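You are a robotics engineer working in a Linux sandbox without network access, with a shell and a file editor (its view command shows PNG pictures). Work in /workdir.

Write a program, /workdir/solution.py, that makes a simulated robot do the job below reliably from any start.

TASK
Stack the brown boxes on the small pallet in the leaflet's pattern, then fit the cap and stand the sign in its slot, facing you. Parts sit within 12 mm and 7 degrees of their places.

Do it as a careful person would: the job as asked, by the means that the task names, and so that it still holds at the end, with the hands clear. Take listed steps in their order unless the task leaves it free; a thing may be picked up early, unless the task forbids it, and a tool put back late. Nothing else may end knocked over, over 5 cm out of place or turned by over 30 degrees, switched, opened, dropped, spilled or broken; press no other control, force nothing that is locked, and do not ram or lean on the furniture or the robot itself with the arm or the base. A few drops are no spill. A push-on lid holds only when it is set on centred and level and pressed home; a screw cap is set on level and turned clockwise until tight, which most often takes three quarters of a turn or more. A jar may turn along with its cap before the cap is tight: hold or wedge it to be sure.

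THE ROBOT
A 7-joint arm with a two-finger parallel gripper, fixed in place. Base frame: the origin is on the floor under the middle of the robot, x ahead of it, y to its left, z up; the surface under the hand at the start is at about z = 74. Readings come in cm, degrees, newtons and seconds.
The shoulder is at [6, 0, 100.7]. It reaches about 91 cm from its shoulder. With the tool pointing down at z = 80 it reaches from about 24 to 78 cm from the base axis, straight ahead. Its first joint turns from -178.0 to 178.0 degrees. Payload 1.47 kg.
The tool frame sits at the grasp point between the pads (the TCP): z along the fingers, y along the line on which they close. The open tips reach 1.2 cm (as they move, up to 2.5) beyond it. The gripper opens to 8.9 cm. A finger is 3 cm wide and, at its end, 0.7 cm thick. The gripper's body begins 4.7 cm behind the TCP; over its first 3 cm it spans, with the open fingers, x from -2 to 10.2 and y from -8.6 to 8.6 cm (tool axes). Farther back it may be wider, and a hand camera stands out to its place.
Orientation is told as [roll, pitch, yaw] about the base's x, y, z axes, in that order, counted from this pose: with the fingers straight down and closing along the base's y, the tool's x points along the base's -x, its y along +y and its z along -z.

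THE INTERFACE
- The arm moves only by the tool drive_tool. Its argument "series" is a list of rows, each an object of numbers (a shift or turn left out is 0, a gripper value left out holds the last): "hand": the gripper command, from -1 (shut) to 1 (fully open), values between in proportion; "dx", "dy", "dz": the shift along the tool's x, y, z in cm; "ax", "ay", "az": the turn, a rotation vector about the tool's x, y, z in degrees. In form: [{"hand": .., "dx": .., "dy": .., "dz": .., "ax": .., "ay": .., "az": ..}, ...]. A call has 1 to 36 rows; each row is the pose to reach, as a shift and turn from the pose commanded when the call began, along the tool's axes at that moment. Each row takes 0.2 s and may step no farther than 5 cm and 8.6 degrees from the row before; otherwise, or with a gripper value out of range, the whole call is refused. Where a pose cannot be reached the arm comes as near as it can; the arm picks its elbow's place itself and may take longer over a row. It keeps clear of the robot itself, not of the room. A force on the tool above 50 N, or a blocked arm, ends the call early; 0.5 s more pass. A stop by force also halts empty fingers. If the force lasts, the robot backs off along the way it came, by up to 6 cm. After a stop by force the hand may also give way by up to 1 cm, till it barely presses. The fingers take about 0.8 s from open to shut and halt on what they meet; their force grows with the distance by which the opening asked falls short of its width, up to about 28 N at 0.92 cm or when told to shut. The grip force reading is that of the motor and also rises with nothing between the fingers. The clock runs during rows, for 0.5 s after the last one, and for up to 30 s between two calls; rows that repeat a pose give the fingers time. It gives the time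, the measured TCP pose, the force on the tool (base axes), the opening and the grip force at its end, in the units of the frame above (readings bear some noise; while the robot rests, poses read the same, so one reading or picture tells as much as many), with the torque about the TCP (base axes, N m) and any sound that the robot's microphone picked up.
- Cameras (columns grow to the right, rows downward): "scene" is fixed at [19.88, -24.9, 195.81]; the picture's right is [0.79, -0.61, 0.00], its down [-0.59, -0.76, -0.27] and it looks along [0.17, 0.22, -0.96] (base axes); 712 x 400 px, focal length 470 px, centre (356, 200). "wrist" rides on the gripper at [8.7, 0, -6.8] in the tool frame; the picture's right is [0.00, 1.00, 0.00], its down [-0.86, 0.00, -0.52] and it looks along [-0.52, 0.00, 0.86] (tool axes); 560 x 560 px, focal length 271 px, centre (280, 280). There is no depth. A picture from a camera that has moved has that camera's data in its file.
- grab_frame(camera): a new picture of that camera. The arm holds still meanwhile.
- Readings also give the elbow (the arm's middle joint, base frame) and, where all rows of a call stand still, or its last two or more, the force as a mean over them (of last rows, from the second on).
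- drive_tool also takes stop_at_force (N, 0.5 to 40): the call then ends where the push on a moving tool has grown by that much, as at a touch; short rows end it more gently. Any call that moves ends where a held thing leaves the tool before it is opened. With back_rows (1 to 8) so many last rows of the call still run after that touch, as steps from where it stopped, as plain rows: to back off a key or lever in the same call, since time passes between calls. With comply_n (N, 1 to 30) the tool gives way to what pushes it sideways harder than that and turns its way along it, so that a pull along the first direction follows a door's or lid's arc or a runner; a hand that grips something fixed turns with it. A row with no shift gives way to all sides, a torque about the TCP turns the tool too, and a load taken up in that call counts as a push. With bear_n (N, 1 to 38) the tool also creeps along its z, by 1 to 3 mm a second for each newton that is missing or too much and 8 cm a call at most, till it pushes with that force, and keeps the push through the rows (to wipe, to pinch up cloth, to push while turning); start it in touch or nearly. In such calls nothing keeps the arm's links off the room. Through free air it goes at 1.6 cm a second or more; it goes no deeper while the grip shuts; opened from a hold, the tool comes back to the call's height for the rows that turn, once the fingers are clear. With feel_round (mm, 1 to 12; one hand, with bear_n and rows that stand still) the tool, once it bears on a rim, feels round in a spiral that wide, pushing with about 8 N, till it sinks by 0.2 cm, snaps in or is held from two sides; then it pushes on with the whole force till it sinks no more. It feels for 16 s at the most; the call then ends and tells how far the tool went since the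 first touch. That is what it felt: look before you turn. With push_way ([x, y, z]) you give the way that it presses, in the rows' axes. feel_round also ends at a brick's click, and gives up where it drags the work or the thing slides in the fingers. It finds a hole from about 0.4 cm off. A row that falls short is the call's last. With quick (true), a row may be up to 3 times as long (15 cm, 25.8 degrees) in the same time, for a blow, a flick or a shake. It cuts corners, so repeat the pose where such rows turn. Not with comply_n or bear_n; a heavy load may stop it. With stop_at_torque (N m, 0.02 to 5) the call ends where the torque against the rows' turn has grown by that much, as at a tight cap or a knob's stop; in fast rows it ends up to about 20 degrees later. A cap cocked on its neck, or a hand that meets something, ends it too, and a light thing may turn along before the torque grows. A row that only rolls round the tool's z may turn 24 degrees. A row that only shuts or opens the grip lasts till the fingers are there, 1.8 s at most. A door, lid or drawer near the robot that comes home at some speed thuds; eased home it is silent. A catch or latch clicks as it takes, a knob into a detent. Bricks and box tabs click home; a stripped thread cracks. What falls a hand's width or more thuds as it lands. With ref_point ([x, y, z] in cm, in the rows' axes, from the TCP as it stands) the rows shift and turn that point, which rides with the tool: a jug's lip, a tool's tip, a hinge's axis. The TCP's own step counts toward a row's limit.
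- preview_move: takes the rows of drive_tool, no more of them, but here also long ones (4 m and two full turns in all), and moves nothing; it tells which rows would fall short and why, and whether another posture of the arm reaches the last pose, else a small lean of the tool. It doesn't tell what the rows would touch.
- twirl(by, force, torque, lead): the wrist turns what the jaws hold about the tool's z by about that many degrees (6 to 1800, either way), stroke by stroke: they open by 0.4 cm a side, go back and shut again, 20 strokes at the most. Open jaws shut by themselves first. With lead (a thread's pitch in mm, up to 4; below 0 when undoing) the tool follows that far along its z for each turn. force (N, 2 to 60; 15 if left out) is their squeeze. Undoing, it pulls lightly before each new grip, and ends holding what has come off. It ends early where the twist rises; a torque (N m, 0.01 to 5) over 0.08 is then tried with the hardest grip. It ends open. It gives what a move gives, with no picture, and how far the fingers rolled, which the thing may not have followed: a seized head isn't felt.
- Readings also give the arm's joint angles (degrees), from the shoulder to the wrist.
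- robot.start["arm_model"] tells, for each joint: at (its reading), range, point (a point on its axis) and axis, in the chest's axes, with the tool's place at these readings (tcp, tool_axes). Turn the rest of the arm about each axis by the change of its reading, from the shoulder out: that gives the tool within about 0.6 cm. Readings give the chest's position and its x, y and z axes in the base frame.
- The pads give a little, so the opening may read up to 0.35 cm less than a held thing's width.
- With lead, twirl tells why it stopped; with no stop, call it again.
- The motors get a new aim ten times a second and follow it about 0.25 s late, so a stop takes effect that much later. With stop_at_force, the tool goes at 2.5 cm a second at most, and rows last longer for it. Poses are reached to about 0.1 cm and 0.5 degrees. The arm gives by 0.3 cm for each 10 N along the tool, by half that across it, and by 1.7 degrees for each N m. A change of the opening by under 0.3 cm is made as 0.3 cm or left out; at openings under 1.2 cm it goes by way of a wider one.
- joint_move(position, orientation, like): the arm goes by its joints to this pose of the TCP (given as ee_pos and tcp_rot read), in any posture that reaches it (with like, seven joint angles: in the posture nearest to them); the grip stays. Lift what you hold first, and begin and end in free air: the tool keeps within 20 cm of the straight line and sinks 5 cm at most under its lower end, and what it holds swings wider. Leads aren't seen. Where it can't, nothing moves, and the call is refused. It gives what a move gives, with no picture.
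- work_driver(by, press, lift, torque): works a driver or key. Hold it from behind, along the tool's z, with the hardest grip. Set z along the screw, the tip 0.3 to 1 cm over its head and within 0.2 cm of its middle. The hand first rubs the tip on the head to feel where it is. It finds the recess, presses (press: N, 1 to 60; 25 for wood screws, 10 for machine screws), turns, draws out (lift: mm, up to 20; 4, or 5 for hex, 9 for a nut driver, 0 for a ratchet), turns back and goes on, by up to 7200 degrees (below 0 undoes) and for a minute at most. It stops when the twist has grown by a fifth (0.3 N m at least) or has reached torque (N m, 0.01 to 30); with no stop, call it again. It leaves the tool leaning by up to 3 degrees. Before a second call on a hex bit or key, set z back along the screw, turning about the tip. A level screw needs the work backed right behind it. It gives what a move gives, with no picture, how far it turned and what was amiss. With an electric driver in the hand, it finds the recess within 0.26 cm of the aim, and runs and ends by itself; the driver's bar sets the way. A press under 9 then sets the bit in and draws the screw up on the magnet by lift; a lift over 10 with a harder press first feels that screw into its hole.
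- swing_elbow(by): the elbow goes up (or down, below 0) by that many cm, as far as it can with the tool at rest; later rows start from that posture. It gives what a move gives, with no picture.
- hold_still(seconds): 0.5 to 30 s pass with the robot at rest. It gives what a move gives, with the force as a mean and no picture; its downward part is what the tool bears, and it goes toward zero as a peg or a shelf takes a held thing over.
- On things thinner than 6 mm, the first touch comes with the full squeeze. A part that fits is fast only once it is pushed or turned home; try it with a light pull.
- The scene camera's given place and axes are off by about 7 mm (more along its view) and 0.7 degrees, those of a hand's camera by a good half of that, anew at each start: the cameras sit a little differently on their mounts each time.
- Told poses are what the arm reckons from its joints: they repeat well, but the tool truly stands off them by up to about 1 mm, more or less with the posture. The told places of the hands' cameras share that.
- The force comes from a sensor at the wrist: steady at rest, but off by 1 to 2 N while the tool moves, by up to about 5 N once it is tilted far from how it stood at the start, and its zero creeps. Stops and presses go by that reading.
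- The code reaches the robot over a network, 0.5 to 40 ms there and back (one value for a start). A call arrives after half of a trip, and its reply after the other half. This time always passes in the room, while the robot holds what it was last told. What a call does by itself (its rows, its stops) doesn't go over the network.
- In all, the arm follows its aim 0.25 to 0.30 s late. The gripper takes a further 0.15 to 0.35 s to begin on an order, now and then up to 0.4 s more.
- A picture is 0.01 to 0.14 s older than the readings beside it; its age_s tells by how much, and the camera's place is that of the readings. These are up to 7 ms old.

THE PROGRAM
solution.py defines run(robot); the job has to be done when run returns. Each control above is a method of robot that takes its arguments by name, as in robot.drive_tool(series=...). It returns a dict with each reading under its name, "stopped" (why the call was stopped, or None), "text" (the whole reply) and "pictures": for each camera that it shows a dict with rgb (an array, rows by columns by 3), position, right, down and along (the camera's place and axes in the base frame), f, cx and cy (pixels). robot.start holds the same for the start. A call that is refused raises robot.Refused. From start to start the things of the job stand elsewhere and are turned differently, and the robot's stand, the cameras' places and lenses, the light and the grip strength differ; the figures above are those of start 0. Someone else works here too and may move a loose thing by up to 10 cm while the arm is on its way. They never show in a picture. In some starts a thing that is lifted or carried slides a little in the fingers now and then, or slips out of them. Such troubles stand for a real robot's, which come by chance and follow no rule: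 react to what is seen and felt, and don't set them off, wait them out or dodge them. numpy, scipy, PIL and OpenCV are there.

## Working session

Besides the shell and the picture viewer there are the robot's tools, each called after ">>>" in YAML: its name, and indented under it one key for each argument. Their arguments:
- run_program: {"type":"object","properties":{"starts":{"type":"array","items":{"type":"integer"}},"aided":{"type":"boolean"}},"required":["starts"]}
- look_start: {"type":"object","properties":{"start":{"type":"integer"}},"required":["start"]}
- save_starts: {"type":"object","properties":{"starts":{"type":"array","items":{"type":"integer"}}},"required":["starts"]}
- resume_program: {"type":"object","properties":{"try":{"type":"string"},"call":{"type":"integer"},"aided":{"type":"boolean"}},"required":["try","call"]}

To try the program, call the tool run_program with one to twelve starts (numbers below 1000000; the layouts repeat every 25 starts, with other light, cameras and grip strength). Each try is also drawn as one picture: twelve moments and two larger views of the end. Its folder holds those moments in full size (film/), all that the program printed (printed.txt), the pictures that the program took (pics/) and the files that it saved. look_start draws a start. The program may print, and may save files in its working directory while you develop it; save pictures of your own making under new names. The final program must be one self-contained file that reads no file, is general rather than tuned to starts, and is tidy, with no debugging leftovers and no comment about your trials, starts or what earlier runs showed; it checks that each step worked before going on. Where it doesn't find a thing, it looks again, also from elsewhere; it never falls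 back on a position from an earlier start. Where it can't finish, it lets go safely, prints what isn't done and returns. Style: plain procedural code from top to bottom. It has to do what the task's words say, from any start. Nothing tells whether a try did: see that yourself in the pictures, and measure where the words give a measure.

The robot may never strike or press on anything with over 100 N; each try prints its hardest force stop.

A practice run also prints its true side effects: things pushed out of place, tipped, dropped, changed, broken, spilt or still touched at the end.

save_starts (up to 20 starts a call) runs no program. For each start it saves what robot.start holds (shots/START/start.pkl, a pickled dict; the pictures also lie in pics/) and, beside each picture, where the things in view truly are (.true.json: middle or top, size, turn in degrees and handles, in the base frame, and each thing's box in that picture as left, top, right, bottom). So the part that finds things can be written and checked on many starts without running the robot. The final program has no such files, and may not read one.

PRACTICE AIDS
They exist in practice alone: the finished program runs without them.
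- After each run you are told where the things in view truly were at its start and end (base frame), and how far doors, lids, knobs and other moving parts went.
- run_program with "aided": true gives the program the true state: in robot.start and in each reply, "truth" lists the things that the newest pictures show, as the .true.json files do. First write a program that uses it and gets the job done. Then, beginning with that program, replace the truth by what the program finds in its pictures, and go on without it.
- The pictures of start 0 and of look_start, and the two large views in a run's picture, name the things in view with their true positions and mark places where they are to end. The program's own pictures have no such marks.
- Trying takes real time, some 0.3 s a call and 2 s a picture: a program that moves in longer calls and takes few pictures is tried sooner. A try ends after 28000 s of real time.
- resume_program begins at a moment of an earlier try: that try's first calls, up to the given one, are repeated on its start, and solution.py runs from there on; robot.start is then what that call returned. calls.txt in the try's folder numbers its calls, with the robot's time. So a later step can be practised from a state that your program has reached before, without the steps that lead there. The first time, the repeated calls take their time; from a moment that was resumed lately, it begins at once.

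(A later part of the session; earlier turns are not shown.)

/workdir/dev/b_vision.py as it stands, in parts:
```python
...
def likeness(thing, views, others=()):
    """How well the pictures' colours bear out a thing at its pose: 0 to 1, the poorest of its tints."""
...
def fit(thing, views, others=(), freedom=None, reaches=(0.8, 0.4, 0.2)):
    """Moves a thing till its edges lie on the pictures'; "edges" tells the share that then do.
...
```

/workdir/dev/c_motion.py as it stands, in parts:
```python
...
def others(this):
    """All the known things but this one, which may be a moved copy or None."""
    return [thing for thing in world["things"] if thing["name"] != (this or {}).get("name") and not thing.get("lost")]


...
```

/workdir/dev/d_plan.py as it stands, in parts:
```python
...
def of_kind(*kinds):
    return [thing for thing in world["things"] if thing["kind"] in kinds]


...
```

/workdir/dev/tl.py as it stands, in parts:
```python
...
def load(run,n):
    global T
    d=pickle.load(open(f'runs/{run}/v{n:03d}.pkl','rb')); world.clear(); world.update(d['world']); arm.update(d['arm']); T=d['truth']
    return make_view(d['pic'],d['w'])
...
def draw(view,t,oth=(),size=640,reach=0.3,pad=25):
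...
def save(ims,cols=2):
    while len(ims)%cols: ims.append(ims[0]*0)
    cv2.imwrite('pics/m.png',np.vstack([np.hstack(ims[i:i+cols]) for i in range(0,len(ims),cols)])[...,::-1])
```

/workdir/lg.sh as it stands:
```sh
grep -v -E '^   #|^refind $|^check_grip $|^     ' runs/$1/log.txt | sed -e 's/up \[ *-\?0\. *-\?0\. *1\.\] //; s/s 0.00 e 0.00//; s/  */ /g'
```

```bash
cd /workdir && cat > t.py <<'EOF'
exec(open('dev/tl.py').read())
V=[load('014_start5',n) for n in (71,72)]
c=of_kind('cap')[0]; o=others(c)
f=fit(c,V,o); print(f['edges'],likeness(f,V,o))
save([draw(v,f,o,500,pad=60) for v in V])
EOF
python3 t.py; sh lg.sh 014_start19 | cut -c1-180 | head -90; ls runs/014_start19 | head -20; cat runs/014_start19/printed.txt
```

```text
0.8591549295774648 0.0
survey -> mount [-0.6 -0.29 0.74] 
pick_up bell4 [78.58 -2.82 76.6 ] 144.3 s 0.90 e 0.96 grip [0.22 0. 1.33] [-33.53 -6.63 -10. 0. ] open 7.0
refind -> True bell4 [78.5 -2.82 76.6 ] 144.3 s 0.94 e 0.95 moved [-0.08 0. 0. ] miss 0.08 ERR [-0.1 -0.02 0. ] 0 tilt 0
refind -> True bell4 [78.53 -2.8 76.6 ] 144.3 s 0.73 e 0.69 moved [0.02 0.01 0. ] miss 0.03 ERR [-0.07 -0. 0. ] 0 tilt 0
set_down bell [ 33.18 -41.14 79.6 ] 135.0 
check_grip -> [-0.02 0. 0.03] [-0. -0.03 0. ] ERR [-0.1 0.02 0.02] -0 tilt 0
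refind -> True bell4 [ 33.33 -41.32 79.6 ] 135.2 s 0.97 e 1.00 moved [ 0.15 -0.18 0. ] miss 0.25 ERR [ 0.03 -0.02 0. ] 0 tilt 0
pick_up bell3 [60.32 11.63 76.6 ] 175.1 s 0.94 e 0.99 grip [0. 0. 1.26] [-17. 0. -0. 0.] open 7.0
refind -> True bell3 [60.3 11.63 76.6 ] 175.1 s 0.95 e 0.95 moved [-0.02 -0. 0. ] miss 0.02 ERR [-0.1 0.03 0. ] 0 tilt 0
refind -> True bell3 [60.28 11.63 76.6 ] 175.2 s 0.91 e 0.88 moved [-0.03 0.01 0. ] miss 0.03 ERR [-0.12 0.03 0. ] 0 tilt 0
set_down bell [ 41.1 -37.47 79.6 ] 45.0 
check_grip -> [0.02 0. 0.02] [ 0. -0.02 0. ] ERR [-0.09 0.06 -0.07] 0 tilt 0
refind -> True bell3 [ 41.03 -37.52 79.6 ] 44.7 s 0.91 e 0.95 moved [-0.07 -0.05 0. ] miss 0.11 ERR [-0.17 0.08 0. ] -0 tilt 0
pick_up bell5 [ 4.2 -46.28 76.6 ] 121.3 s 0.89 e 0.94 grip [0. 0. 1.26] [33.55 0. -0. 0. ] open 7.0
refind -> True bell5 [ 4.23 -46.19 76.6 ] 121.2 s 0.96 e 0.98 moved [0.02 0.08 0. ] miss 0.09 ERR [-0.07 0.01 0. ] 0 tilt 0
refind -> True bell5 [ 4.21 -46.17 76.6 ] 121.2 s 0.87 e 0.88 moved [-0.01 0.03 0. ] miss 0.03 ERR [-0.09 0.03 0. ] 0 tilt 0
set_down bell [ 37.42 -29.55 79.6 ] 135.0 
check_grip -> [0. 0. 0.03] [-0. 0.03 -0. ] ERR [-0.09 0.09 0.02] -0 tilt 1
refind -> True bell5 [ 37.52 -29.64 79.6 ] 134.8 s 0.97 e 1.00 moved [ 0.1 -0.09 0. ] miss 0.14 ERR [-0.08 -0.04 0. ] -0 tilt 0
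pick_up bell2 [ 35.21 -11.72 76.6 ] 37.5 s 0.95 e 0.99 grip [-1.9 -0. 1.26] [62.45 0. -0. 0. ] open 7.0
refind -> True bell2 [ 35.16 -11.74 76.6 ] 37.5 s 0.93 e 0.93 moved [-0.06 -0.02 0. ] miss 0.06 ERR [-0.14 0.06 0. ] 0 tilt 0
refind -> True bell2 [ 35.16 -11.74 76.6 ] 37.5 s 0.85 e 0.77 moved [0. 0. 0.] miss 0.01 ERR [-0.14 0.06 0. ] 0 tilt 0
set_down bell [ 29.5 -33.22 79.6 ] -135.0 
check_grip -> [-2.47 0. 2.08] [ 0. -56.82 -0. ] ERR [0.77 0.99 1.81] -1 tilt 55
TROUBLE the bell has slid too far in the fingers
set_down bell [ 10.87 -39.7 76.6 ] -38.0 
check_grip -> [1.29 0. 1.68] [0. 0.04 0. ] ERR [-0.17 0.04 0.11] -0 tilt 1
refind -> True bell2 [ 10.87 -39.72 76.6 ] -37.8 s 0.94 e 1.00 moved [-0. -0.02 0. ] miss 0.04 ERR [-0.03 -0.02 0. ] 0 tilt 0
pick_up bell2 [ 10.87 -39.72 76.6 ] -37.8 s 0.94 e 1.00 grip [-1.9 -0. 1.26] [47.24 0. -0. 0. ] open 7.0
refind -> True bell2 [ 10.86 -39.69 76.6 ] -37.8 s 0.94 e 0.94 moved [-0.01 0.02 0. ] miss 0.03 ERR [-0.04 0.01 0. ] 0 tilt 0
refind -> True bell2 [ 10.86 -39.67 76.6 ] -37.8 s 0.80 e 0.77 moved [-0. 0.02 0. ] miss 0.02 ERR [-0.04 0.03 0. ] 0 tilt 0
set_down bell [ 29.5 -33.22 79.6 ] -135.0 
check_grip -> [0.02 0. 0.01] [ 0. -0.05 0. ] ERR [-0.12 0.08 0.03] 0 tilt 0
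check_grip -> [-0. 0. 0.] [0. 0.02 0. ] ERR [-0.05 0.09 -0.01] 0 tilt 0
TROUBLE the bell did not come to rest at its place
set_down bell [ 10.87 -39.7 76.6 ] -38.0 
check_grip -> [-0.01 0. 0.02] [-0. 0.05 -0. ] ERR [-0.08 0.05 -0.1 ] -0 tilt 0
refind -> True bell2 [ 10.91 -39.7 76.6 ] -38.3 s 0.94 e 0.95 moved [0.03 0. 0. ] miss 0.06 ERR [-0.09 0.1 0. ] -0 tilt 0
look_over [ 29.5 -33.22 79.6 ]
refind -> False bell3 [ 41.03 -37.52 79.6 ] 44.7 s 0.91 e 0.95 moved [0. 0. 0.] miss 0.00 ERR [-0.57 0.78 0. ] -6 tilt 0
refind -> False bell4 [ 33.33 -41.32 79.6 ] 135.2 s 0.97 e 1.00 moved [0. 0. 0.] miss 0.00 ERR [0.93 3.78 0. ] -49 tilt 0
refind -> False bell5 [ 37.52 -29.64 79.6 ] 134.8 s 0.97 e 1.00 moved [0. 0. 0.] miss 0.00 ERR [-4.08 8.66 0. ] 84 tilt 0
refind -> True lamp8 [ 23.41 -23.2 76.1 ] 25.4 s 0.96 e 0.99 moved [-0. 0.02 0. ] miss 0.02 ERR [-0.09 0. 0. ] -1 tilt 0
search bell3 [ 41.03 -37.52 79.6 ] 44.7 s 0.91 e 0.95
search -> bell3 [ 39.65 -38.4 83.48] 51.1 up [0.5 0.87 0.02] s 0.78 e 0.86 ERR [-1.95 -0.1 3.88] 0 tilt 0
search bell4 [ 33.33 -41.32 79.6 ] 135.2 s 0.97 e 1.00
search -> bell4 [ 30.42 -44.28 75.06] 171.2 up [ 0.93 -0.35 0.08] s 0.76 e 0.66 ERR [-1.98 0.82 -4.54] -13 tilt 0
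search bell5 [ 37.52 -29.64 79.6 ] 134.8 s 0.97 e 1.00
search -> bell5 [ 29.74 -39.04 81.28] -172.5 up [-0.21 -0.94 0.26] s 0.72 e 0.72 ERR [0.54 1.26 1.68] 4 tilt 0
look_over [ 29.74 -39.04 81.28]
pick_up bell3 [ 39.65 -38.4 83.48] 51.1 up [0.5 0.87 0.02] s 0.78 e 0.86 grip [ 0.59 1.04 -0. ] [99.33 -5. -1.7 0. ] open 7.2
refind -> True bell3 [ 40.26 -37.21 83.48] 51.4 up [0.5 0.87 0.02] s 0.64 e 0.57 moved [0.61 1.19 0. ] miss 1.35 ERR [-1.34 1.09 3.88] 0 tilt 0
TROUBLE the bell is not where it was
pick_up bell3 [ 40.26 -37.21 83.48] 51.4 up [0.5 0.87 0.02] s 0.64 e 0.57 grip [ 0.59 1.04 -0. ] [98.22 -5.03 -1.6 0. ] open 7.2
refind -> True bell3 [ 40.68 -36.58 83.48] 52.3 up [0.5 0.87 0.02] s 0.60 e 0.49 moved [0.42 0.63 0. ] miss 0.81 ERR [-0.92 1.72 3.88] 1 tilt 0
TROUBLE the bell is not where it was
pick_up bell5 [ 29.74 -39.04 81.28] -172.5 up [-0.21 -0.94 0.26] s 0.72 e 0.72 grip [-0.41 -2.14 0. ] [-110.64 37.09 -32.26 0. ] open 7.2
refind -> True bell5 [ 29.57 -39.45 81.28] -175.2 up [-0.21 -0.94 0.26] s 0.58 e 0.46 moved [-0.17 -0.41 0. ] miss 0.75 ERR [0.37 0.85 1.68] 1 tilt 0
TROUBLE the bell is not where it was
pick_up bell5 [ 29.57 -39.45 81.28] -175.2 up [-0.21 -0.94 0.26] s 0.58 e 0.46 grip [-0.41 -2.14 0. ] [-112.93 35.77 -33.71 0. ] open 7.2
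refind -> True bell5 [ 29.54 -39.45 81.28] -175.4 up [-0.21 -0.94 0.26] s 0.57 e 0.44 moved [-0.04 -0. 0. ] miss 0.05 ERR [0.34 0.85 1.68] 1 tilt 0
refind -> False bell5 [ 29.54 -39.45 81.28] -175.4 up [-0.21 -0.94 0.26] s 0.57 e 0.44 moved [0. 0. 0.] miss 0.00 ERR [0.34 0.85 1.68] 1 tilt 0
TROUBLE the bell is not where it was
search bell5 [ 29.54 -39.45 81.28] -175.4 up [-0.21 -0.94 0.26] s 0.57 e 0.44
search -> bell5 [ 29.87 -38.93 82.65] -176.3 up [-0.14 -0.99 0.02] s 0.76 e 0.80 ERR [0.67 1.37 3.05] -0 tilt 0
look_over [ 29.87 -38.93 82.65]
refind -> True bell3 [ 37.1 -39.6 83.48] 58.9 up [0.5 0.87 0.02] s 0.56 e 0.44 moved [-3.58 -3.02 0. ] miss 5.19 ERR [-4.5 -1.3 3.88] 8 tilt 0
TROUBLE maximum recursion depth exceeded
TROUBLE maximum recursion depth exceeded
TROUBLE maximum recursion depth exceeded
TROUBLE maximum recursion depth exceeded
TROUBLE maximum recursion depth exceeded
log.txt
pics
printed.txt
solution.py
v001.pkl
v002.pkl
v003.pkl
v004.pkl
v005.pkl
v006.pkl
v007.pkl
v008.pkl
v009.pkl
v010.pkl
v011.pkl
v012.pkl
v013.pkl
v014.pkl
v015.pkl
v016.pkl
Trouble: the bell has slid too far in the fingers
Trouble: the bell did not come to rest at its place
Trouble: the bell is not where it was
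Trouble: the bell is not where it was
Trouble: the bell is not where it was
Trouble: the bell is not where it was
Trouble: maximum recursion depth exceeded
Trouble: maximum recursion depth exceeded
Trouble: maximum recursion depth exceeded
Trouble: maximum recursion depth exceeded
Trouble: maximum recursion depth exceeded
```

View /workdir/pics/m.png

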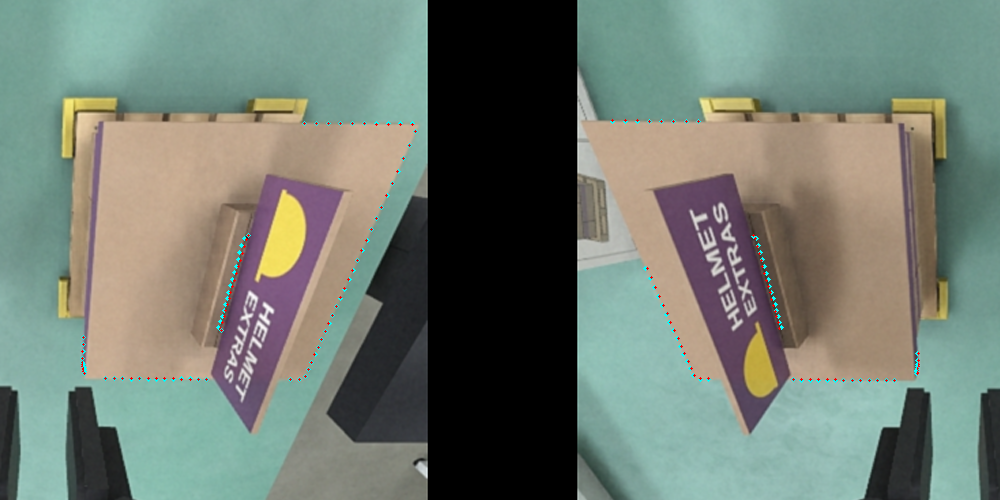

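```bash
cd /workdir && awk '/^pick_up bell2/{f=1} f{print} /^search bell3/{exit}' runs/014_start19/log.txt | cut -c1-230 | grep -v '^refind $'; tail -5 runs/014_start19/log.txt | cut -c1-200
```

```text
pick_up bell2 [ 35.21 -11.72  76.6 ] 37.5 up [0. 0. 1.] s 0.95 e 0.99 grip [-1.9  -0.    1.26] [62.45  0.   -0.    0.  ] open 7.0
   # 73 drive 1  t 162.5 [37.55, -29.56, 90.93] [0.1, 0.0, 135.1] F [-0.3, 0.1, -0.2] w 7.05 [-27  -3 -16 130  -1  53   3] el 130  
   # 74 drive 17  t 166.5 [33.74, -12.96, 87.95] [0.0, 0.2, -142.4] F [0.1, 0.0, -0.1] w 7.05 [-12 -26 -14 157  -8  49 -57] el 129  
   # 75 pic 21
refind -> True bell2 [ 35.16 -11.74  76.6 ] 37.5 up [0. 0. 1.] s 0.93 e 0.93 moved [-0.06 -0.02  0.  ] miss 0.06 ERR [-0.14  0.06  0.  ] 0 tilt 0
   # 76 drive 6  t 168.4 [33.69, -12.93, 84.79] [-0.1, 0.2, -142.4] F [0.3, 0.1, -0.3] w 7.05 [-12 -22 -15 159  -8  42 -57] el 130  
   # 77 drive 15 {'stop_at_force': 4.0} t 171.9 [33.73, -12.99, 77.89] [0.0, 0.0, -142.7] F [-0.1, -0.2, -0.1] w 7.05 [-10  -7 -16 162  -5  25 -59] el 130  
   # 78 pic 22
refind -> True bell2 [ 35.16 -11.74  76.6 ] 37.5 up [0. 0. 1.] s 0.85 e 0.77 moved [0. 0. 0.] miss 0.01 ERR [-0.14  0.06  0.  ] 0 tilt 0
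   # 79 drive 1  t 174.0 [33.73, -12.99, 77.91] [0.0, 0.0, -142.7] F [-0.1, -0.2, -0.1] w 4.92 [-10  -7 -16 162  -5  25 -59] el 130  
   # 80 drive 5  t 175.6 [33.72, -13.01, 80.88] [0.0, -0.1, -142.7] F [0.1, 0.2, -1.4] w 4.92 [-11 -14 -16 161  -7  32 -57] el 130  
set_down bell [ 29.5  -33.22  79.6 ] -135.0 up [0. 0. 1.] s 0.00 e 0.00
   # 81 drive 26  t 181.3 [30.7, -31.06, 89.19] [0.2, 0.3, 52.3] F [0.4, 0.3, -1.1] w 4.92 [-42  -8  -9 139  -2  49  78] el 130  
   # 82 drive 4  t 182.7 [30.26, -31.76, 89.12] [0.3, 0.2, 45.2] F [-0.2, 0.4, -1.7] w 4.92 [-43  -7  -9 138  -2  49  84] el 130  
check_grip 
   # 83 pic 23
check_grip -> [-2.47  0.    2.08] [  0.   -56.82  -0.  ] ERR [0.77 0.99 1.81] -1 tilt 55
TROUBLE the bell has slid too far in the fingers
set_down bell [ 10.87 -39.7   76.6 ] -38.0 up [0. 0. 1.] s 0.00 e 0.00
   # 84 drive 32  t 192.2 [8.91, -38.2, 87.01] [0.1, 56.9, 142.0] F [3.1, -0.4, 0.2] w 4.92 [-30 -58 -91 166  -8   8 -79] el 116  
check_grip 
   # 85 pic 24
check_grip -> [1.29 0.   1.68] [0.   0.04 0.  ] ERR [-0.17  0.04  0.11] -0 tilt 1
   # 86 drive 2  t 194.6 [7.34, -36.86, 85.97] [0.1, 56.9, 142.0] F [2.9, -0.4, 0.3] w 4.92 [-34 -59 -93 166 -10  11 -82] el 116  
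   # 87 drive 15 {'stop_at_force': 4.0} t 198.1 [7.23, -36.84, 79.26] [0.1, 56.9, 142.0] F [2.5, -0.3, 0.2] w 4.92 [ -22  -62 -112  164  -12    2  -91] el 113  
   # 88 drive 2 {'stop_at_force': 6} t 199.0 [7.22, -36.89, 79.13] [-0.8, 56.7, 141.3] F [2.4, -0.4, 0.2] w 4.92 [ -22  -62 -112  164  -12    2  -91] el 113  
   # 89 drive 12 {'stop_at_force': 4.0} t 200.4 [7.23, -36.88, 78.98] [-0.6, 56.7, 141.4] F [2.6, -0.5, 2.3] w 4.92 [ -22  -62 -112  163  -12    2  -91] el 113 stopped in row 4: the force on the tool changed by as much as was aske
   # 90 drive 1  t 201.5 [7.22, -36.88, 78.98] [-0.6, 56.7, 141.4] F [2.6, -0.4, 1.7] w 6.15 [ -22  -62 -112  163  -12    2  -91] el 113  
   # 91 drive 4  t 202.9 [7.26, -36.84, 88.98] [-0.6, 56.6, 141.4] F [2.6, 0.0, 0.8] w 6.15 [-40 -59 -85 166  -9  16 -77] el 116  
   # 92 pic 25
refind -> True bell2 [ 10.87 -39.72  76.6 ] -37.8 up [0. 0. 1.] s 0.94 e 1.00 moved [-0.   -0.02  0.  ] miss 0.04 ERR [-0.03 -0.02  0.  ] 0 tilt 0
pick_up bell2 [ 10.87 -39.72  76.6 ] -37.8 up [0. 0. 1.] s 0.94 e 1.00 grip [-1.9  -0.    1.26] [47.24  0.   -0.    0.  ] open 7.0
   # 93 drive 1  t 204.2 [7.26, -36.84, 88.97] [-0.6, 56.7, 141.4] F [2.5, -0.1, 0.8] w 6.96 [-40 -59 -85 166  -9  16 -77] el 116  
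   # 94 swing 0  t 206.3 [7.24, -36.84, 88.98] [-0.3, 56.5, 142.0] F [2.9, -0.4, 1.1] w 6.96 [ -71  -20  -41  160   72   43 -133] el 130  
   # 95 drive 13  t 209.5 [9.47, -38.59, 87.8] [0.0, 0.2, 142.1] F [0.1, -0.3, 0.0] w 6.96 [-86  -8   1 142   0  46 -47] el 131  
   # 96 pic 26
refind -> True bell2 [ 10.86 -39.69  76.6 ] -37.8 up [0. 0. 1.] s 0.94 e 0.94 moved [-0.01  0.02  0.  ] miss 0.03 ERR [-0.04  0.01  0.  ] 0 tilt 0
   # 97 drive 6  t 211.4 [9.41, -38.55, 84.92] [0.0, 0.2, 142.1] F [-0.3, 0.2, -0.3] w 6.96 [-86  -5   1 144   0  41 -47] el 130  
   # 98 drive 16 {'stop_at_force': 4.0} t 215.1 [9.34, -38.55, 77.85] [0.0, -0.3, 142.1] F [0.1, 0.0, 0.2] w 6.96 [-85   6   0 146   0  28 -47] el 129  
   # 99 pic 27
refind -> True bell2 [ 10.86 -39.67  76.6 ] -37.8 up [0. 0. 1.] s 0.80 e 0.77 moved [-0.    0.02  0.  ] miss 0.02 ERR [-0.04  0.03  0.  ] 0 tilt 0
   # 100 drive 1  t 217.5 [9.36, -38.55, 77.88] [0.1, -0.3, 142.1] F [0.0, 0.0, 0.2] w 4.92 [-85   6   0 146  -1  28 -47] el 129  
   # 101 drive 5  t 219.1 [9.34, -38.6, 80.83] [0.0, -0.4, 142.1] F [0.2, -0.1, -1.7] w 4.92 [-84   1  -1 145   0  34 -47] el 130  
set_down bell [ 29.5  -33.22  79.6 ] -135.0 up [0. 0. 1.] s 0.00 e 0.00
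   # 102 drive 21  t 223.8 [30.26, -31.74, 89.14] [-0.2, -0.3, 45.3] F [0.0, -0.1, -1.3] w 4.92 [-79  -8  26 139   5  49  78] el 130  
check_grip 
   # 103 pic 28
check_grip -> [0.02 0.   0.01] [ 0.   -0.05  0.  ] ERR [-0.12  0.08  0.03] 0 tilt 0
   # 104 drive 2  t 225.1 [30.27, -31.8, 88.12] [0.1, -0.2, 44.8] F [-0.3, 0.0, -1.1] w 4.92 [-79  -7  26 139   4  48  79] el 130  
   # 105 drive 15 {'stop_at_force': 4.0} t 226.9 [30.3, -31.92, 86.02] [0.1, 0.0, 44.7] F [-0.3, -0.1, 0.0] w 4.92 [-79  -4  26 140   3  44  81] el 130 stopped in row 7: the force on the tool changed by as much as was aske 
   # 106 drive 4  t 228.2 [30.2, -31.75, 89.11] [-0.1, -0.7, 45.3] F [-0.1, -0.4, -1.6] w 4.92 [-78  -8  25 138   6  49  77] el 130  
check_grip 
   # 107 pic 29
check_grip -> [-0.  0.  0.] [0.   0.02 0.  ] ERR [-0.05  0.09 -0.01] 0 tilt 0
   # 108 drive 2  t 229.4 [30.29, -31.96, 88.07] [0.2, -0.2, 45.3] F [0.1, -0.4, -1.3] w 4.92 [-78  -6  25 139   4  48  79] el 130  
   # 109 drive 15 {'stop_at_force': 4.0} t 231.2 [30.29, -31.91, 86.04] [0.2, -0.2, 44.8] F [0.1, -0.3, -1.0] w 4.92 [-78  -4  25 140   3  44  80] el 130 stopped in row 6: the force on the tool changed by as much as was aske 
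   # 110 drive 4  t 232.6 [30.25, -31.83, 89.13] [-0.1, -0.2, 45.1] F [-0.1, 0.0, -1.3] w 4.92 [-77  -8  24 138   5  49  78] el 130  
TROUBLE the bell did not come to rest at its place
set_down bell [ 10.87 -39.7   76.6 ] -38.0 up [0. 0. 1.] s 0.00 e 0.00
   # 111 drive 19  t 237.7 [9.38, -38.57, 86.02] [0.1, -0.2, 141.7] F [0.2, -0.2, -1.3] w 4.92 [-80  -6  -5 143  -1  43 -46] el 130  
check_grip 
   # 112 pic 30
check_grip -> [-0.01  0.    0.02] [-0.    0.05 -0.  ] ERR [-0.08  0.05 -0.1 ] -0 tilt 0
   # 113 drive 2  t 238.9 [9.39, -38.52, 85.11] [0.1, -0.3, 142.2] F [-0.1, -0.2, -1.4] w 4.92 [-80  -5  -5 144  -1  42 -46] el 130  
   # 114 drive 15 {'stop_at_force': 4.0} t 242.6 [9.46, -38.52, 78.4] [-0.4, -0.4, 142.2] F [0.0, -0.3, -1.3] w 4.92 [-79   5  -6 146   1  30 -48] el 129  
   # 115 drive 2 {'stop_at_force': 6} t 243.5 [9.47, -38.5, 78.35] [0.0, -0.4, 142.2] F [-0.2, -0.4, -1.2] w 4.92 [-79   5  -6 146   0  29 -47] el 129  
   # 116 drive 12 {'stop_at_force': 4.0} t 245.1 [9.4, -38.55, 77.89] [0.1, -0.4, 141.7] F [-0.1, -0.2, 0.2] w 4.92 [-79   6  -6 146   0  28 -47] el 129 stopped in row 6: the force on the tool changed by as much as was aske 
   # 117 drive 1  t 246.3 [9.4, -38.55, 77.9] [0.1, -0.4, 141.7] F [-0.3, 0.0, 0.1] w 6.15 [-79   6  -6 146   0  28 -47] el 129  
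   # 118 drive 4  t 247.6 [9.35, -38.46, 87.85] [0.1, -0.4, 141.7] F [-0.2, -0.1, -0.6] w 6.15 [-78  -8  -7 142  -2  47 -45] el 130  
   # 119 pic 31
refind -> True bell2 [ 10.91 -39.7   76.6 ] -38.3 up [0. 0. 1.] s 0.94 e 0.95 moved [0.03 0.   0.  ] miss 0.06 ERR [-0.09  0.1   0.  ] -0 tilt 0
look_over [ 29.5  -33.22  79.6 ]
   # 120 drive 1  t 248.9 [9.35, -38.46, 87.85] [0.1, -0.4, 141.7] F [-0.1, -0.2, -0.6] w 8.88 [-78  -8  -7 142  -2  47 -45] el 130  
   # 121 drive 18  t 253.1 [29.96, -27.61, 97.62] [0.0, 15.1, 85.4] F [-0.1, -0.5, 0.0] w 8.88 [-75 -32  29 145   5  53  43] el 128  
   # 122 pic 32
   # 123 drive 19  t 257.5 [24.24, -31.85, 97.57] [-0.1, 15.0, 165.2] F [0.8, 0.0, 0.3] w 8.88 [-57 -28  -9 145   9  54 -55] el 129  
   # 124 pic 33
refind -> False bell3 [ 41.03 -37.52  79.6 ] 44.7 up [0. 0. 1.] s 0.91 e 0.95 moved [0. 0. 0.] miss 0.00 ERR [-0.57  0.78  0.  ] -6 tilt 0
refind -> False bell4 [ 33.33 -41.32  79.6 ] 135.2 up [0. 0. 1.] s 0.97 e 1.00 moved [0. 0. 0.] miss 0.00 ERR [0.93 3.78 0.  ] -49 tilt 0
refind -> False bell5 [ 37.52 -29.64  79.6 ] 134.8 up [0. 0. 1.] s 0.97 e 1.00 moved [0. 0. 0.] miss 0.00 ERR [-4.08  8.66  0.  ] 84 tilt 0
refind -> True lamp8 [ 23.41 -23.2   76.1 ] 25.4 up [0. 0. 1.] s 0.96 e 0.99 moved [-0.    0.02  0.  ] miss 0.02 ERR [-0.09  0.    0.  ] -1 tilt 0
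search bell3 [ 41.03 -37.52  79.6 ] 44.7 up [0. 0. 1.] s 0.91 e 0.95
TROUBLE maximum recursion depth exceeded
TROUBLE maximum recursion depth exceeded
TROUBLE maximum recursion depth exceeded
TROUBLE maximum recursion depth exceeded
TROUBLE maximum recursion depth exceeded
```

```bash
cd /workdir && cat > t.py <<'EOF'
exec(open('dev/tl.py').read())
ims=[]
for n in (23,24,28,32,33,34):
    v=load('014_start19',n); ims.append(cv2.resize((v['rgb']-8).clip(0,255).astype(np.uint8),(420,420)))
    print(n,[(x['centre'],x['yaw'],x['tilt']) for x in T if x['name']=='bell box'])
save(ims,3)
EOF
python3 t.py
```

```text
23 [([29.8, -32.3, 83.9], 46.0, 55), ([32.4, -45.1, 79.6], -177.0, 0), ([29.3, -40.2, 79.6], 3.0, 0), ([41.6, -38.3, 79.6], -129.0, 0)]
24 [([12.7, -41.1, 84.8], 142.0, 1), ([32.4, -45.1, 79.6], -176.0, 0), ([29.2, -40.3, 79.6], 4.0, 0), ([41.6, -38.3, 79.6], -129.0, 0)]
28 [([28.9, -33.2, 87.8], 45.0, 0), ([32.4, -45.1, 79.6], -176.0, 0), ([29.2, -40.3, 79.6], 4.0, 0), ([41.6, -38.3, 79.6], -129.0, 0)]
32 [([11.0, -39.8, 76.6], 142.0, 0), ([32.4, -45.1, 79.6], -176.0, 0), ([29.2, -40.3, 79.6], 4.0, 0), ([41.6, -38.3, 79.6], -129.0, 0)]
33 [([11.0, -39.8, 76.6], 142.0, 0), ([32.4, -45.1, 79.6], -176.0, 0), ([29.2, -40.3, 79.6], 4.0, 0), ([41.6, -38.3, 79.6], -129.0, 0)]
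34 [([11.0, -39.8, 76.6], 142.0, 0), ([32.4, -45.1, 79.6], -176.0, 0), ([29.2, -40.3, 79.6], 4.0, 0), ([41.6, -38.3, 79.6], -129.0, 0)]
```

View /workdir/pics/m.png

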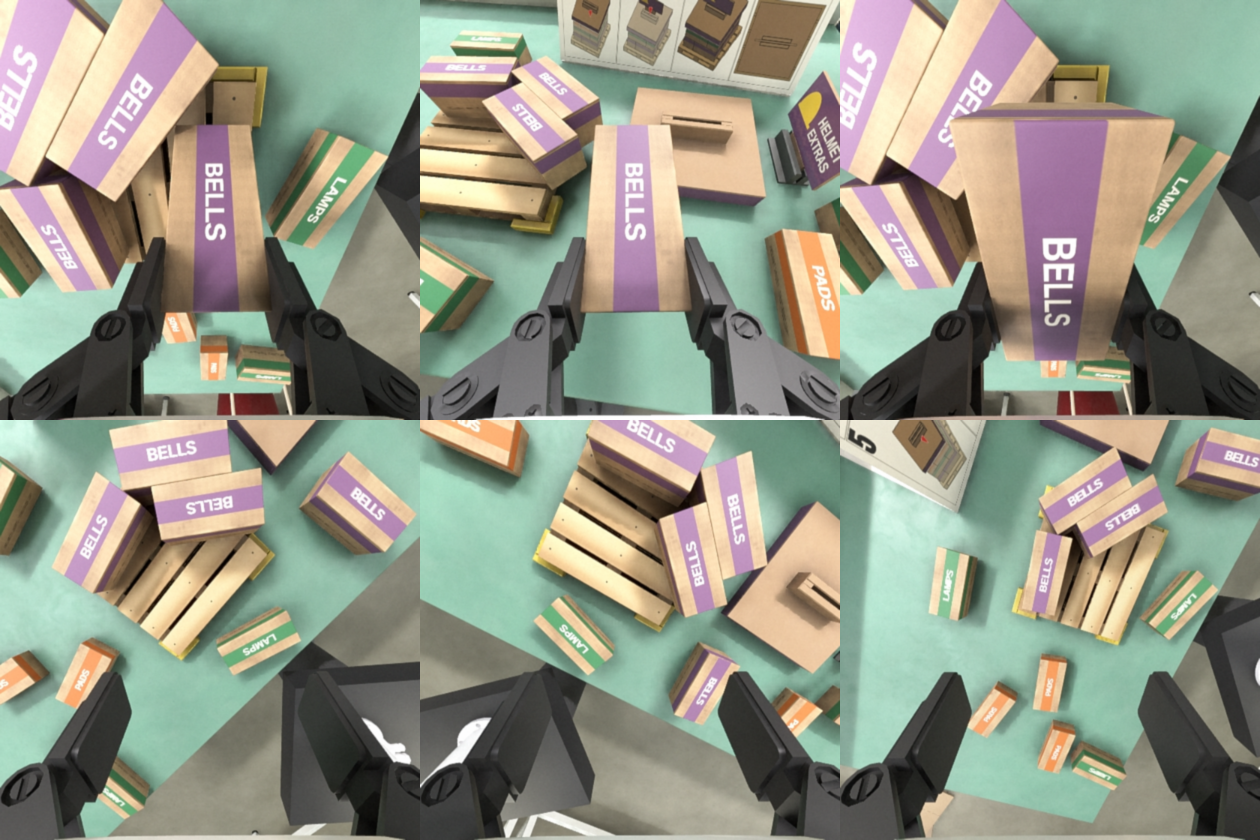

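```bash
cd /workdir && for r in 10 17; do awk '/^pick_up sign/{f=1} f{print} /^search cap/{exit}' runs/014_start$r/log.txt | grep -v '^refind $' | sed -e "s/{'stop_at_force': /{/; s/\[ *-\?[0-9]*\( \+-\?[0-9]\+\)\{6\}\] el [0-9]*//; s/  */ /g" | cut -c1-150 | tail -24; done; sh lg.sh 014_start17 | grep -B6 -A8 'miss 1.15' | cut -c1-170
```

```text
 # 277 drive 30 {5.0} t 547.2 [42.55, 35.89, 98.96] [0.1, -0.1, 134.9] F [0.0, 0.2, 0.5] w 0.4 stopped in row 11: the force on the tool changed by as 
 # 278 drive 3 t 548.5 [42.53, 35.9, 99.77] [0.1, -0.1, 134.9] F [0.0, 0.3, 0.2] w 0.4 
 # 279 drive 2 {6} t 549.5 [42.16, 36.14, 99.63] [-0.4, -0.3, 135.4] F [0.1, 0.1, 0.4] w 0.4 
 # 280 drive 2 {6} t 550.5 [42.32, 36.2, 99.75] [0.1, -0.1, 134.9] F [-0.1, 0.0, 0.4] w 0.4 
 # 281 drive 2 {6} t 551.5 [42.18, 36.14, 99.72] [0.1, -0.1, 134.9] F [-0.1, 0.2, 0.4] w 0.4 
 # 282 drive 30 {5.0} t 554.1 [42.22, 36.17, 99.06] [0.1, -0.2, 134.9] F [-0.3, 0.1, 1.7] w 0.4 stopped in row 10: the force on the tool changed by as
 # 283 drive 3 t 555.3 [42.21, 36.16, 99.7] [0.1, -0.1, 134.9] F [-0.1, -0.1, 0.2] w 0.4 
 # 284 drive 2 {6} t 556.4 [42.78, 35.56, 99.71] [-0.1, 0.4, 135.4] F [-0.3, 0.3, 0.6] w 0.4 
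 # 285 drive 2 {6} t 557.4 [42.84, 35.65, 99.71] [0.1, -0.1, 134.9] F [-0.1, 0.3, 0.6] w 0.4 
 # 286 drive 2 {6} t 558.4 [42.78, 35.56, 99.71] [-0.4, -0.3, 134.9] F [-0.1, 0.1, 0.7] w 0.4 
 # 287 drive 30 {5.0} t 561.0 [42.85, 35.58, 98.95] [-0.4, -0.4, 134.9] F [0.0, 0.2, 0.5] w 0.4 stopped in row 10: the force on the tool changed by as
 # 288 drive 3 t 562.3 [42.78, 35.64, 99.78] [0.5, 0.0, 135.0] F [0.1, 0.4, 0.3] w 0.4 
 # 289 drive 2 {6} t 563.3 [42.39, 35.75, 99.69] [0.0, -0.2, 135.0] F [-0.1, 0.3, 0.3] w 0.4 
 # 290 drive 2 {6} t 564.3 [42.42, 35.74, 99.69] [0.0, -0.2, 134.9] F [-0.1, 0.3, 0.4] w 0.4 
 # 291 drive 30 {5.0} t 570.5 [42.49, 35.85, 96.9] [-0.2, 0.2, 135.4] F [0.0, 0.2, 1.4] w 0.4 stopped in row 28: the force on the tool changed by as m
 # 292 drive 1 t 571.7 [42.48, 35.85, 96.89] [-0.2, 0.2, 135.4] F [-0.2, 0.2, 0.9] w 1.58 
 # 293 drive 4 t 573.1 [42.42, 35.84, 106.89] [-0.3, 0.2, 135.5] F [-0.1, 0.2, 0.5] w 1.58 
 # 294 drive 9 t 575.5 [51.11, 44.12, 106.91] [0.0, -0.2, 135.0] F [0.1, 0.2, 0.3] w 1.58 
 # 295 pic 71
 # 296 drive 11 t 578.4 [33.94, 27.37, 106.93] [0.1, -0.1, 135.0] F [0.1, 0.4, 0.4] w 1.58 
 # 297 pic 72
refind -> True sign14 [42.51 35.85 98.05] -44.4 up [0. 0. 1.] s 0.73 e 0.58 moved [ 0.01 -0. 0. ] miss 0.07 ERR [ 0.11 0.05 -0.05] -0 tilt 0
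refind -> False cap1 [42.5 35.85 89.8 ] -45.0 up [0. 0. 1.] s 0.97 e 0.99 moved [0. 0. 0.] miss 0.00 ERR [0.1 0.05 0.02] 0 tilt 0
search cap1 [42.5 35.85 89.8 ] -45.0 up [0. 0. 1.] s 0.97 e 0.99
 # 287 drive 11 {4.0} t 546.9 [45.71, 39.35, 99.77] [-0.1, 12.1, 135.3] F [0.0, 0.2, 0.7] w 0.41 
 # 288 drive 30 {5.0} t 549.4 [45.74, 39.39, 99.03] [0.4, 12.0, 134.9] F [-0.1, 0.0, 0.6] w 0.41 stopped in row 10: the force on the tool changed by a
 # 289 drive 3 t 550.6 [45.67, 39.3, 99.84] [-0.1, 12.1, 135.3] F [0.2, -0.2, 0.5] w 0.41 
 # 290 drive 2 {6} t 551.5 [45.47, 39.58, 99.73] [-0.1, 12.1, 135.3] F [0.3, 0.2, 0.4] w 0.41 
 # 291 drive 2 {6} t 552.4 [45.41, 39.66, 99.73] [-0.1, 12.1, 135.3] F [0.1, 0.0, 0.6] w 0.41 
 # 292 drive 2 {6} t 553.4 [45.47, 39.57, 99.8] [-0.1, 12.1, 135.3] F [0.0, -0.1, 0.5] w 0.41 
 # 293 drive 30 {5.0} t 555.8 [45.41, 39.62, 99.13] [-0.1, 12.0, 134.8] F [0.2, -0.3, 1.7] w 0.41 stopped in row 10: the force on the tool changed by 
 # 294 drive 3 t 557.0 [45.39, 39.6, 99.72] [0.1, 12.5, 135.3] F [-0.4, -0.3, 0.6] w 0.41 
 # 295 drive 2 {6} t 558.0 [46.0, 39.06, 99.76] [0.0, 12.1, 135.3] F [-0.1, -0.2, 0.2] w 0.41 
 # 296 drive 30 {5.0} t 560.5 [46.01, 39.16, 99.1] [0.1, 12.1, 135.3] F [-0.1, 0.0, 1.2] w 0.41 stopped in row 10: the force on the tool changed by as
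 # 297 drive 3 t 561.6 [46.01, 38.94, 99.79] [0.0, 12.0, 135.3] F [0.1, 0.0, 0.5] w 0.41 
 # 298 drive 2 {6} t 562.6 [45.61, 39.3, 99.64] [0.0, 12.1, 134.9] F [0.1, -0.3, 0.4] w 0.41 
 # 299 drive 2 {6} t 563.5 [45.61, 39.13, 99.86] [0.0, 12.1, 135.4] F [0.0, -0.1, 0.5] w 0.41 
 # 300 drive 2 {6} t 564.5 [45.59, 39.27, 99.77] [0.0, 12.1, 135.4] F [0.3, 0.1, 0.7] w 0.41 
 # 301 drive 30 {5.0} t 570.6 [45.62, 39.25, 96.95] [0.2, 12.1, 134.9] F [0.1, -0.3, 1.0] w 0.41 stopped in row 28: the force on the tool changed by a
 # 302 drive 1 t 572.0 [45.62, 39.25, 96.95] [0.2, 12.1, 134.9] F [0.1, -0.1, 0.7] w 1.6 
 # 303 drive 4 t 573.3 [45.57, 39.16, 106.94] [0.1, 12.1, 134.9] F [0.2, -0.3, 0.4] w 1.6 
 # 304 drive 9 t 575.6 [51.44, 45.15, 106.97] [0.2, 12.2, 135.4] F [0.3, -0.3, 0.7] w 1.6 
 # 305 pic 73
 # 306 drive 11 t 578.4 [37.2, 30.86, 106.8] [-0.3, 12.2, 135.3] F [0.1, -0.1, 0.5] w 1.6 
 # 307 pic 74
refind -> True sign14 [45.78 39.16 98.05] -44.8 up [0. 0. 1.] s 0.91 e 0.90 moved [-0.09 -0.06 0. ] miss 0.11 ERR [-0.02 0.16 -0.05] 0 tilt 0
refind -> False cap1 [45.87 39.22 89.8 ] -44.8 up [0. 0. 1.] s 0.98 e 1.00 moved [0. 0. 0.] miss 0.00 ERR [0.07 0.22 0.02] 0 tilt 0
search cap1 [45.87 39.22 89.8 ] -44.8 up [0. 0. 1.] s 0.98 e 1.00
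refind -> True pad13 [17.04 46.6 75.6 ] 43.0 s 0.90 e 0.89 moved [ 0.02 -0.05 0. ] miss 0.05 ERR [-0.06 0.1 0. ] 0 tilt 0
set_down pad [40.08 41.18 88. ] 45.1 
check_grip -> [0. 0. 0.06] [0. 0.04 0. ] ERR [-0.05 0.07 -0.08] -0 tilt 0
refind -> True pad13 [40.11 41.27 88. ] 45.3 s 0.98 e 0.99 moved [0.02 0.09 0. ] miss 0.11 ERR [0.01 0.07 0. ] 0 tilt 0
drag pad11 [14.11 81.54 75.6 ] 22.5 s 0.94 e 1.00
refind -> True pad11 [14.18 81.38 75.6 ] 22.4 s 0.98 e 1.00 moved [ 0.07 -0.15 0. ] miss 0.17 ERR [-0.12 0.18 0. ] 0 tilt 0
refind -> True pad11 [14.18 75.56 75.6 ] 28.1 s 0.98 e 1.00 moved [0. 0.55 0. ] miss 1.15 ERR [-0.12 0.16 0. ] 0 tilt 0
pick_up pad11 [14.18 75.56 75.6 ] 28.1 s 0.98 e 1.00 grip [-3.62 -0. 1.48] [-58.06 -10.18 -6.35 0. ] open 7.0
refind -> True pad11 [14.19 75.56 75.6 ] 28.1 s 0.98 e 1.00 moved [ 0.01 -0. 0. ] miss 0.01 ERR [-0.11 0.16 0. ] 0 tilt 0
refind -> True pad11 [14.2 75.54 75.6 ] 28.1 s 0.95 e 0.94 moved [ 0.01 -0.02 0. ] miss 0.02 ERR [-0.1 0.14 0. ] 0 tilt 0
set_down pad [43.77 33.27 88. ] -44.9 
check_grip -> [-0.01 -0. 0.01] [-0. 0.14 -0. ] ERR [0.01 0.16 0.04] 0 tilt 1
refind -> True pad11 [43.8 33.3 88. ] -45.1 s 0.92 e 0.88 moved [0.04 0.03 0. ] miss 0.06 ERR [0. 0.1 0. ] -0 tilt 0
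look_over [45.88 39.07 88. ]
refind -> True pad10 [47.95 45.02 88. ] 134.8 s 0.96 e 0.98 moved [ 0.18 -0.14 0. ] miss 0.23 ERR [-0.05 0.12 0. ] -0 tilt 0
```

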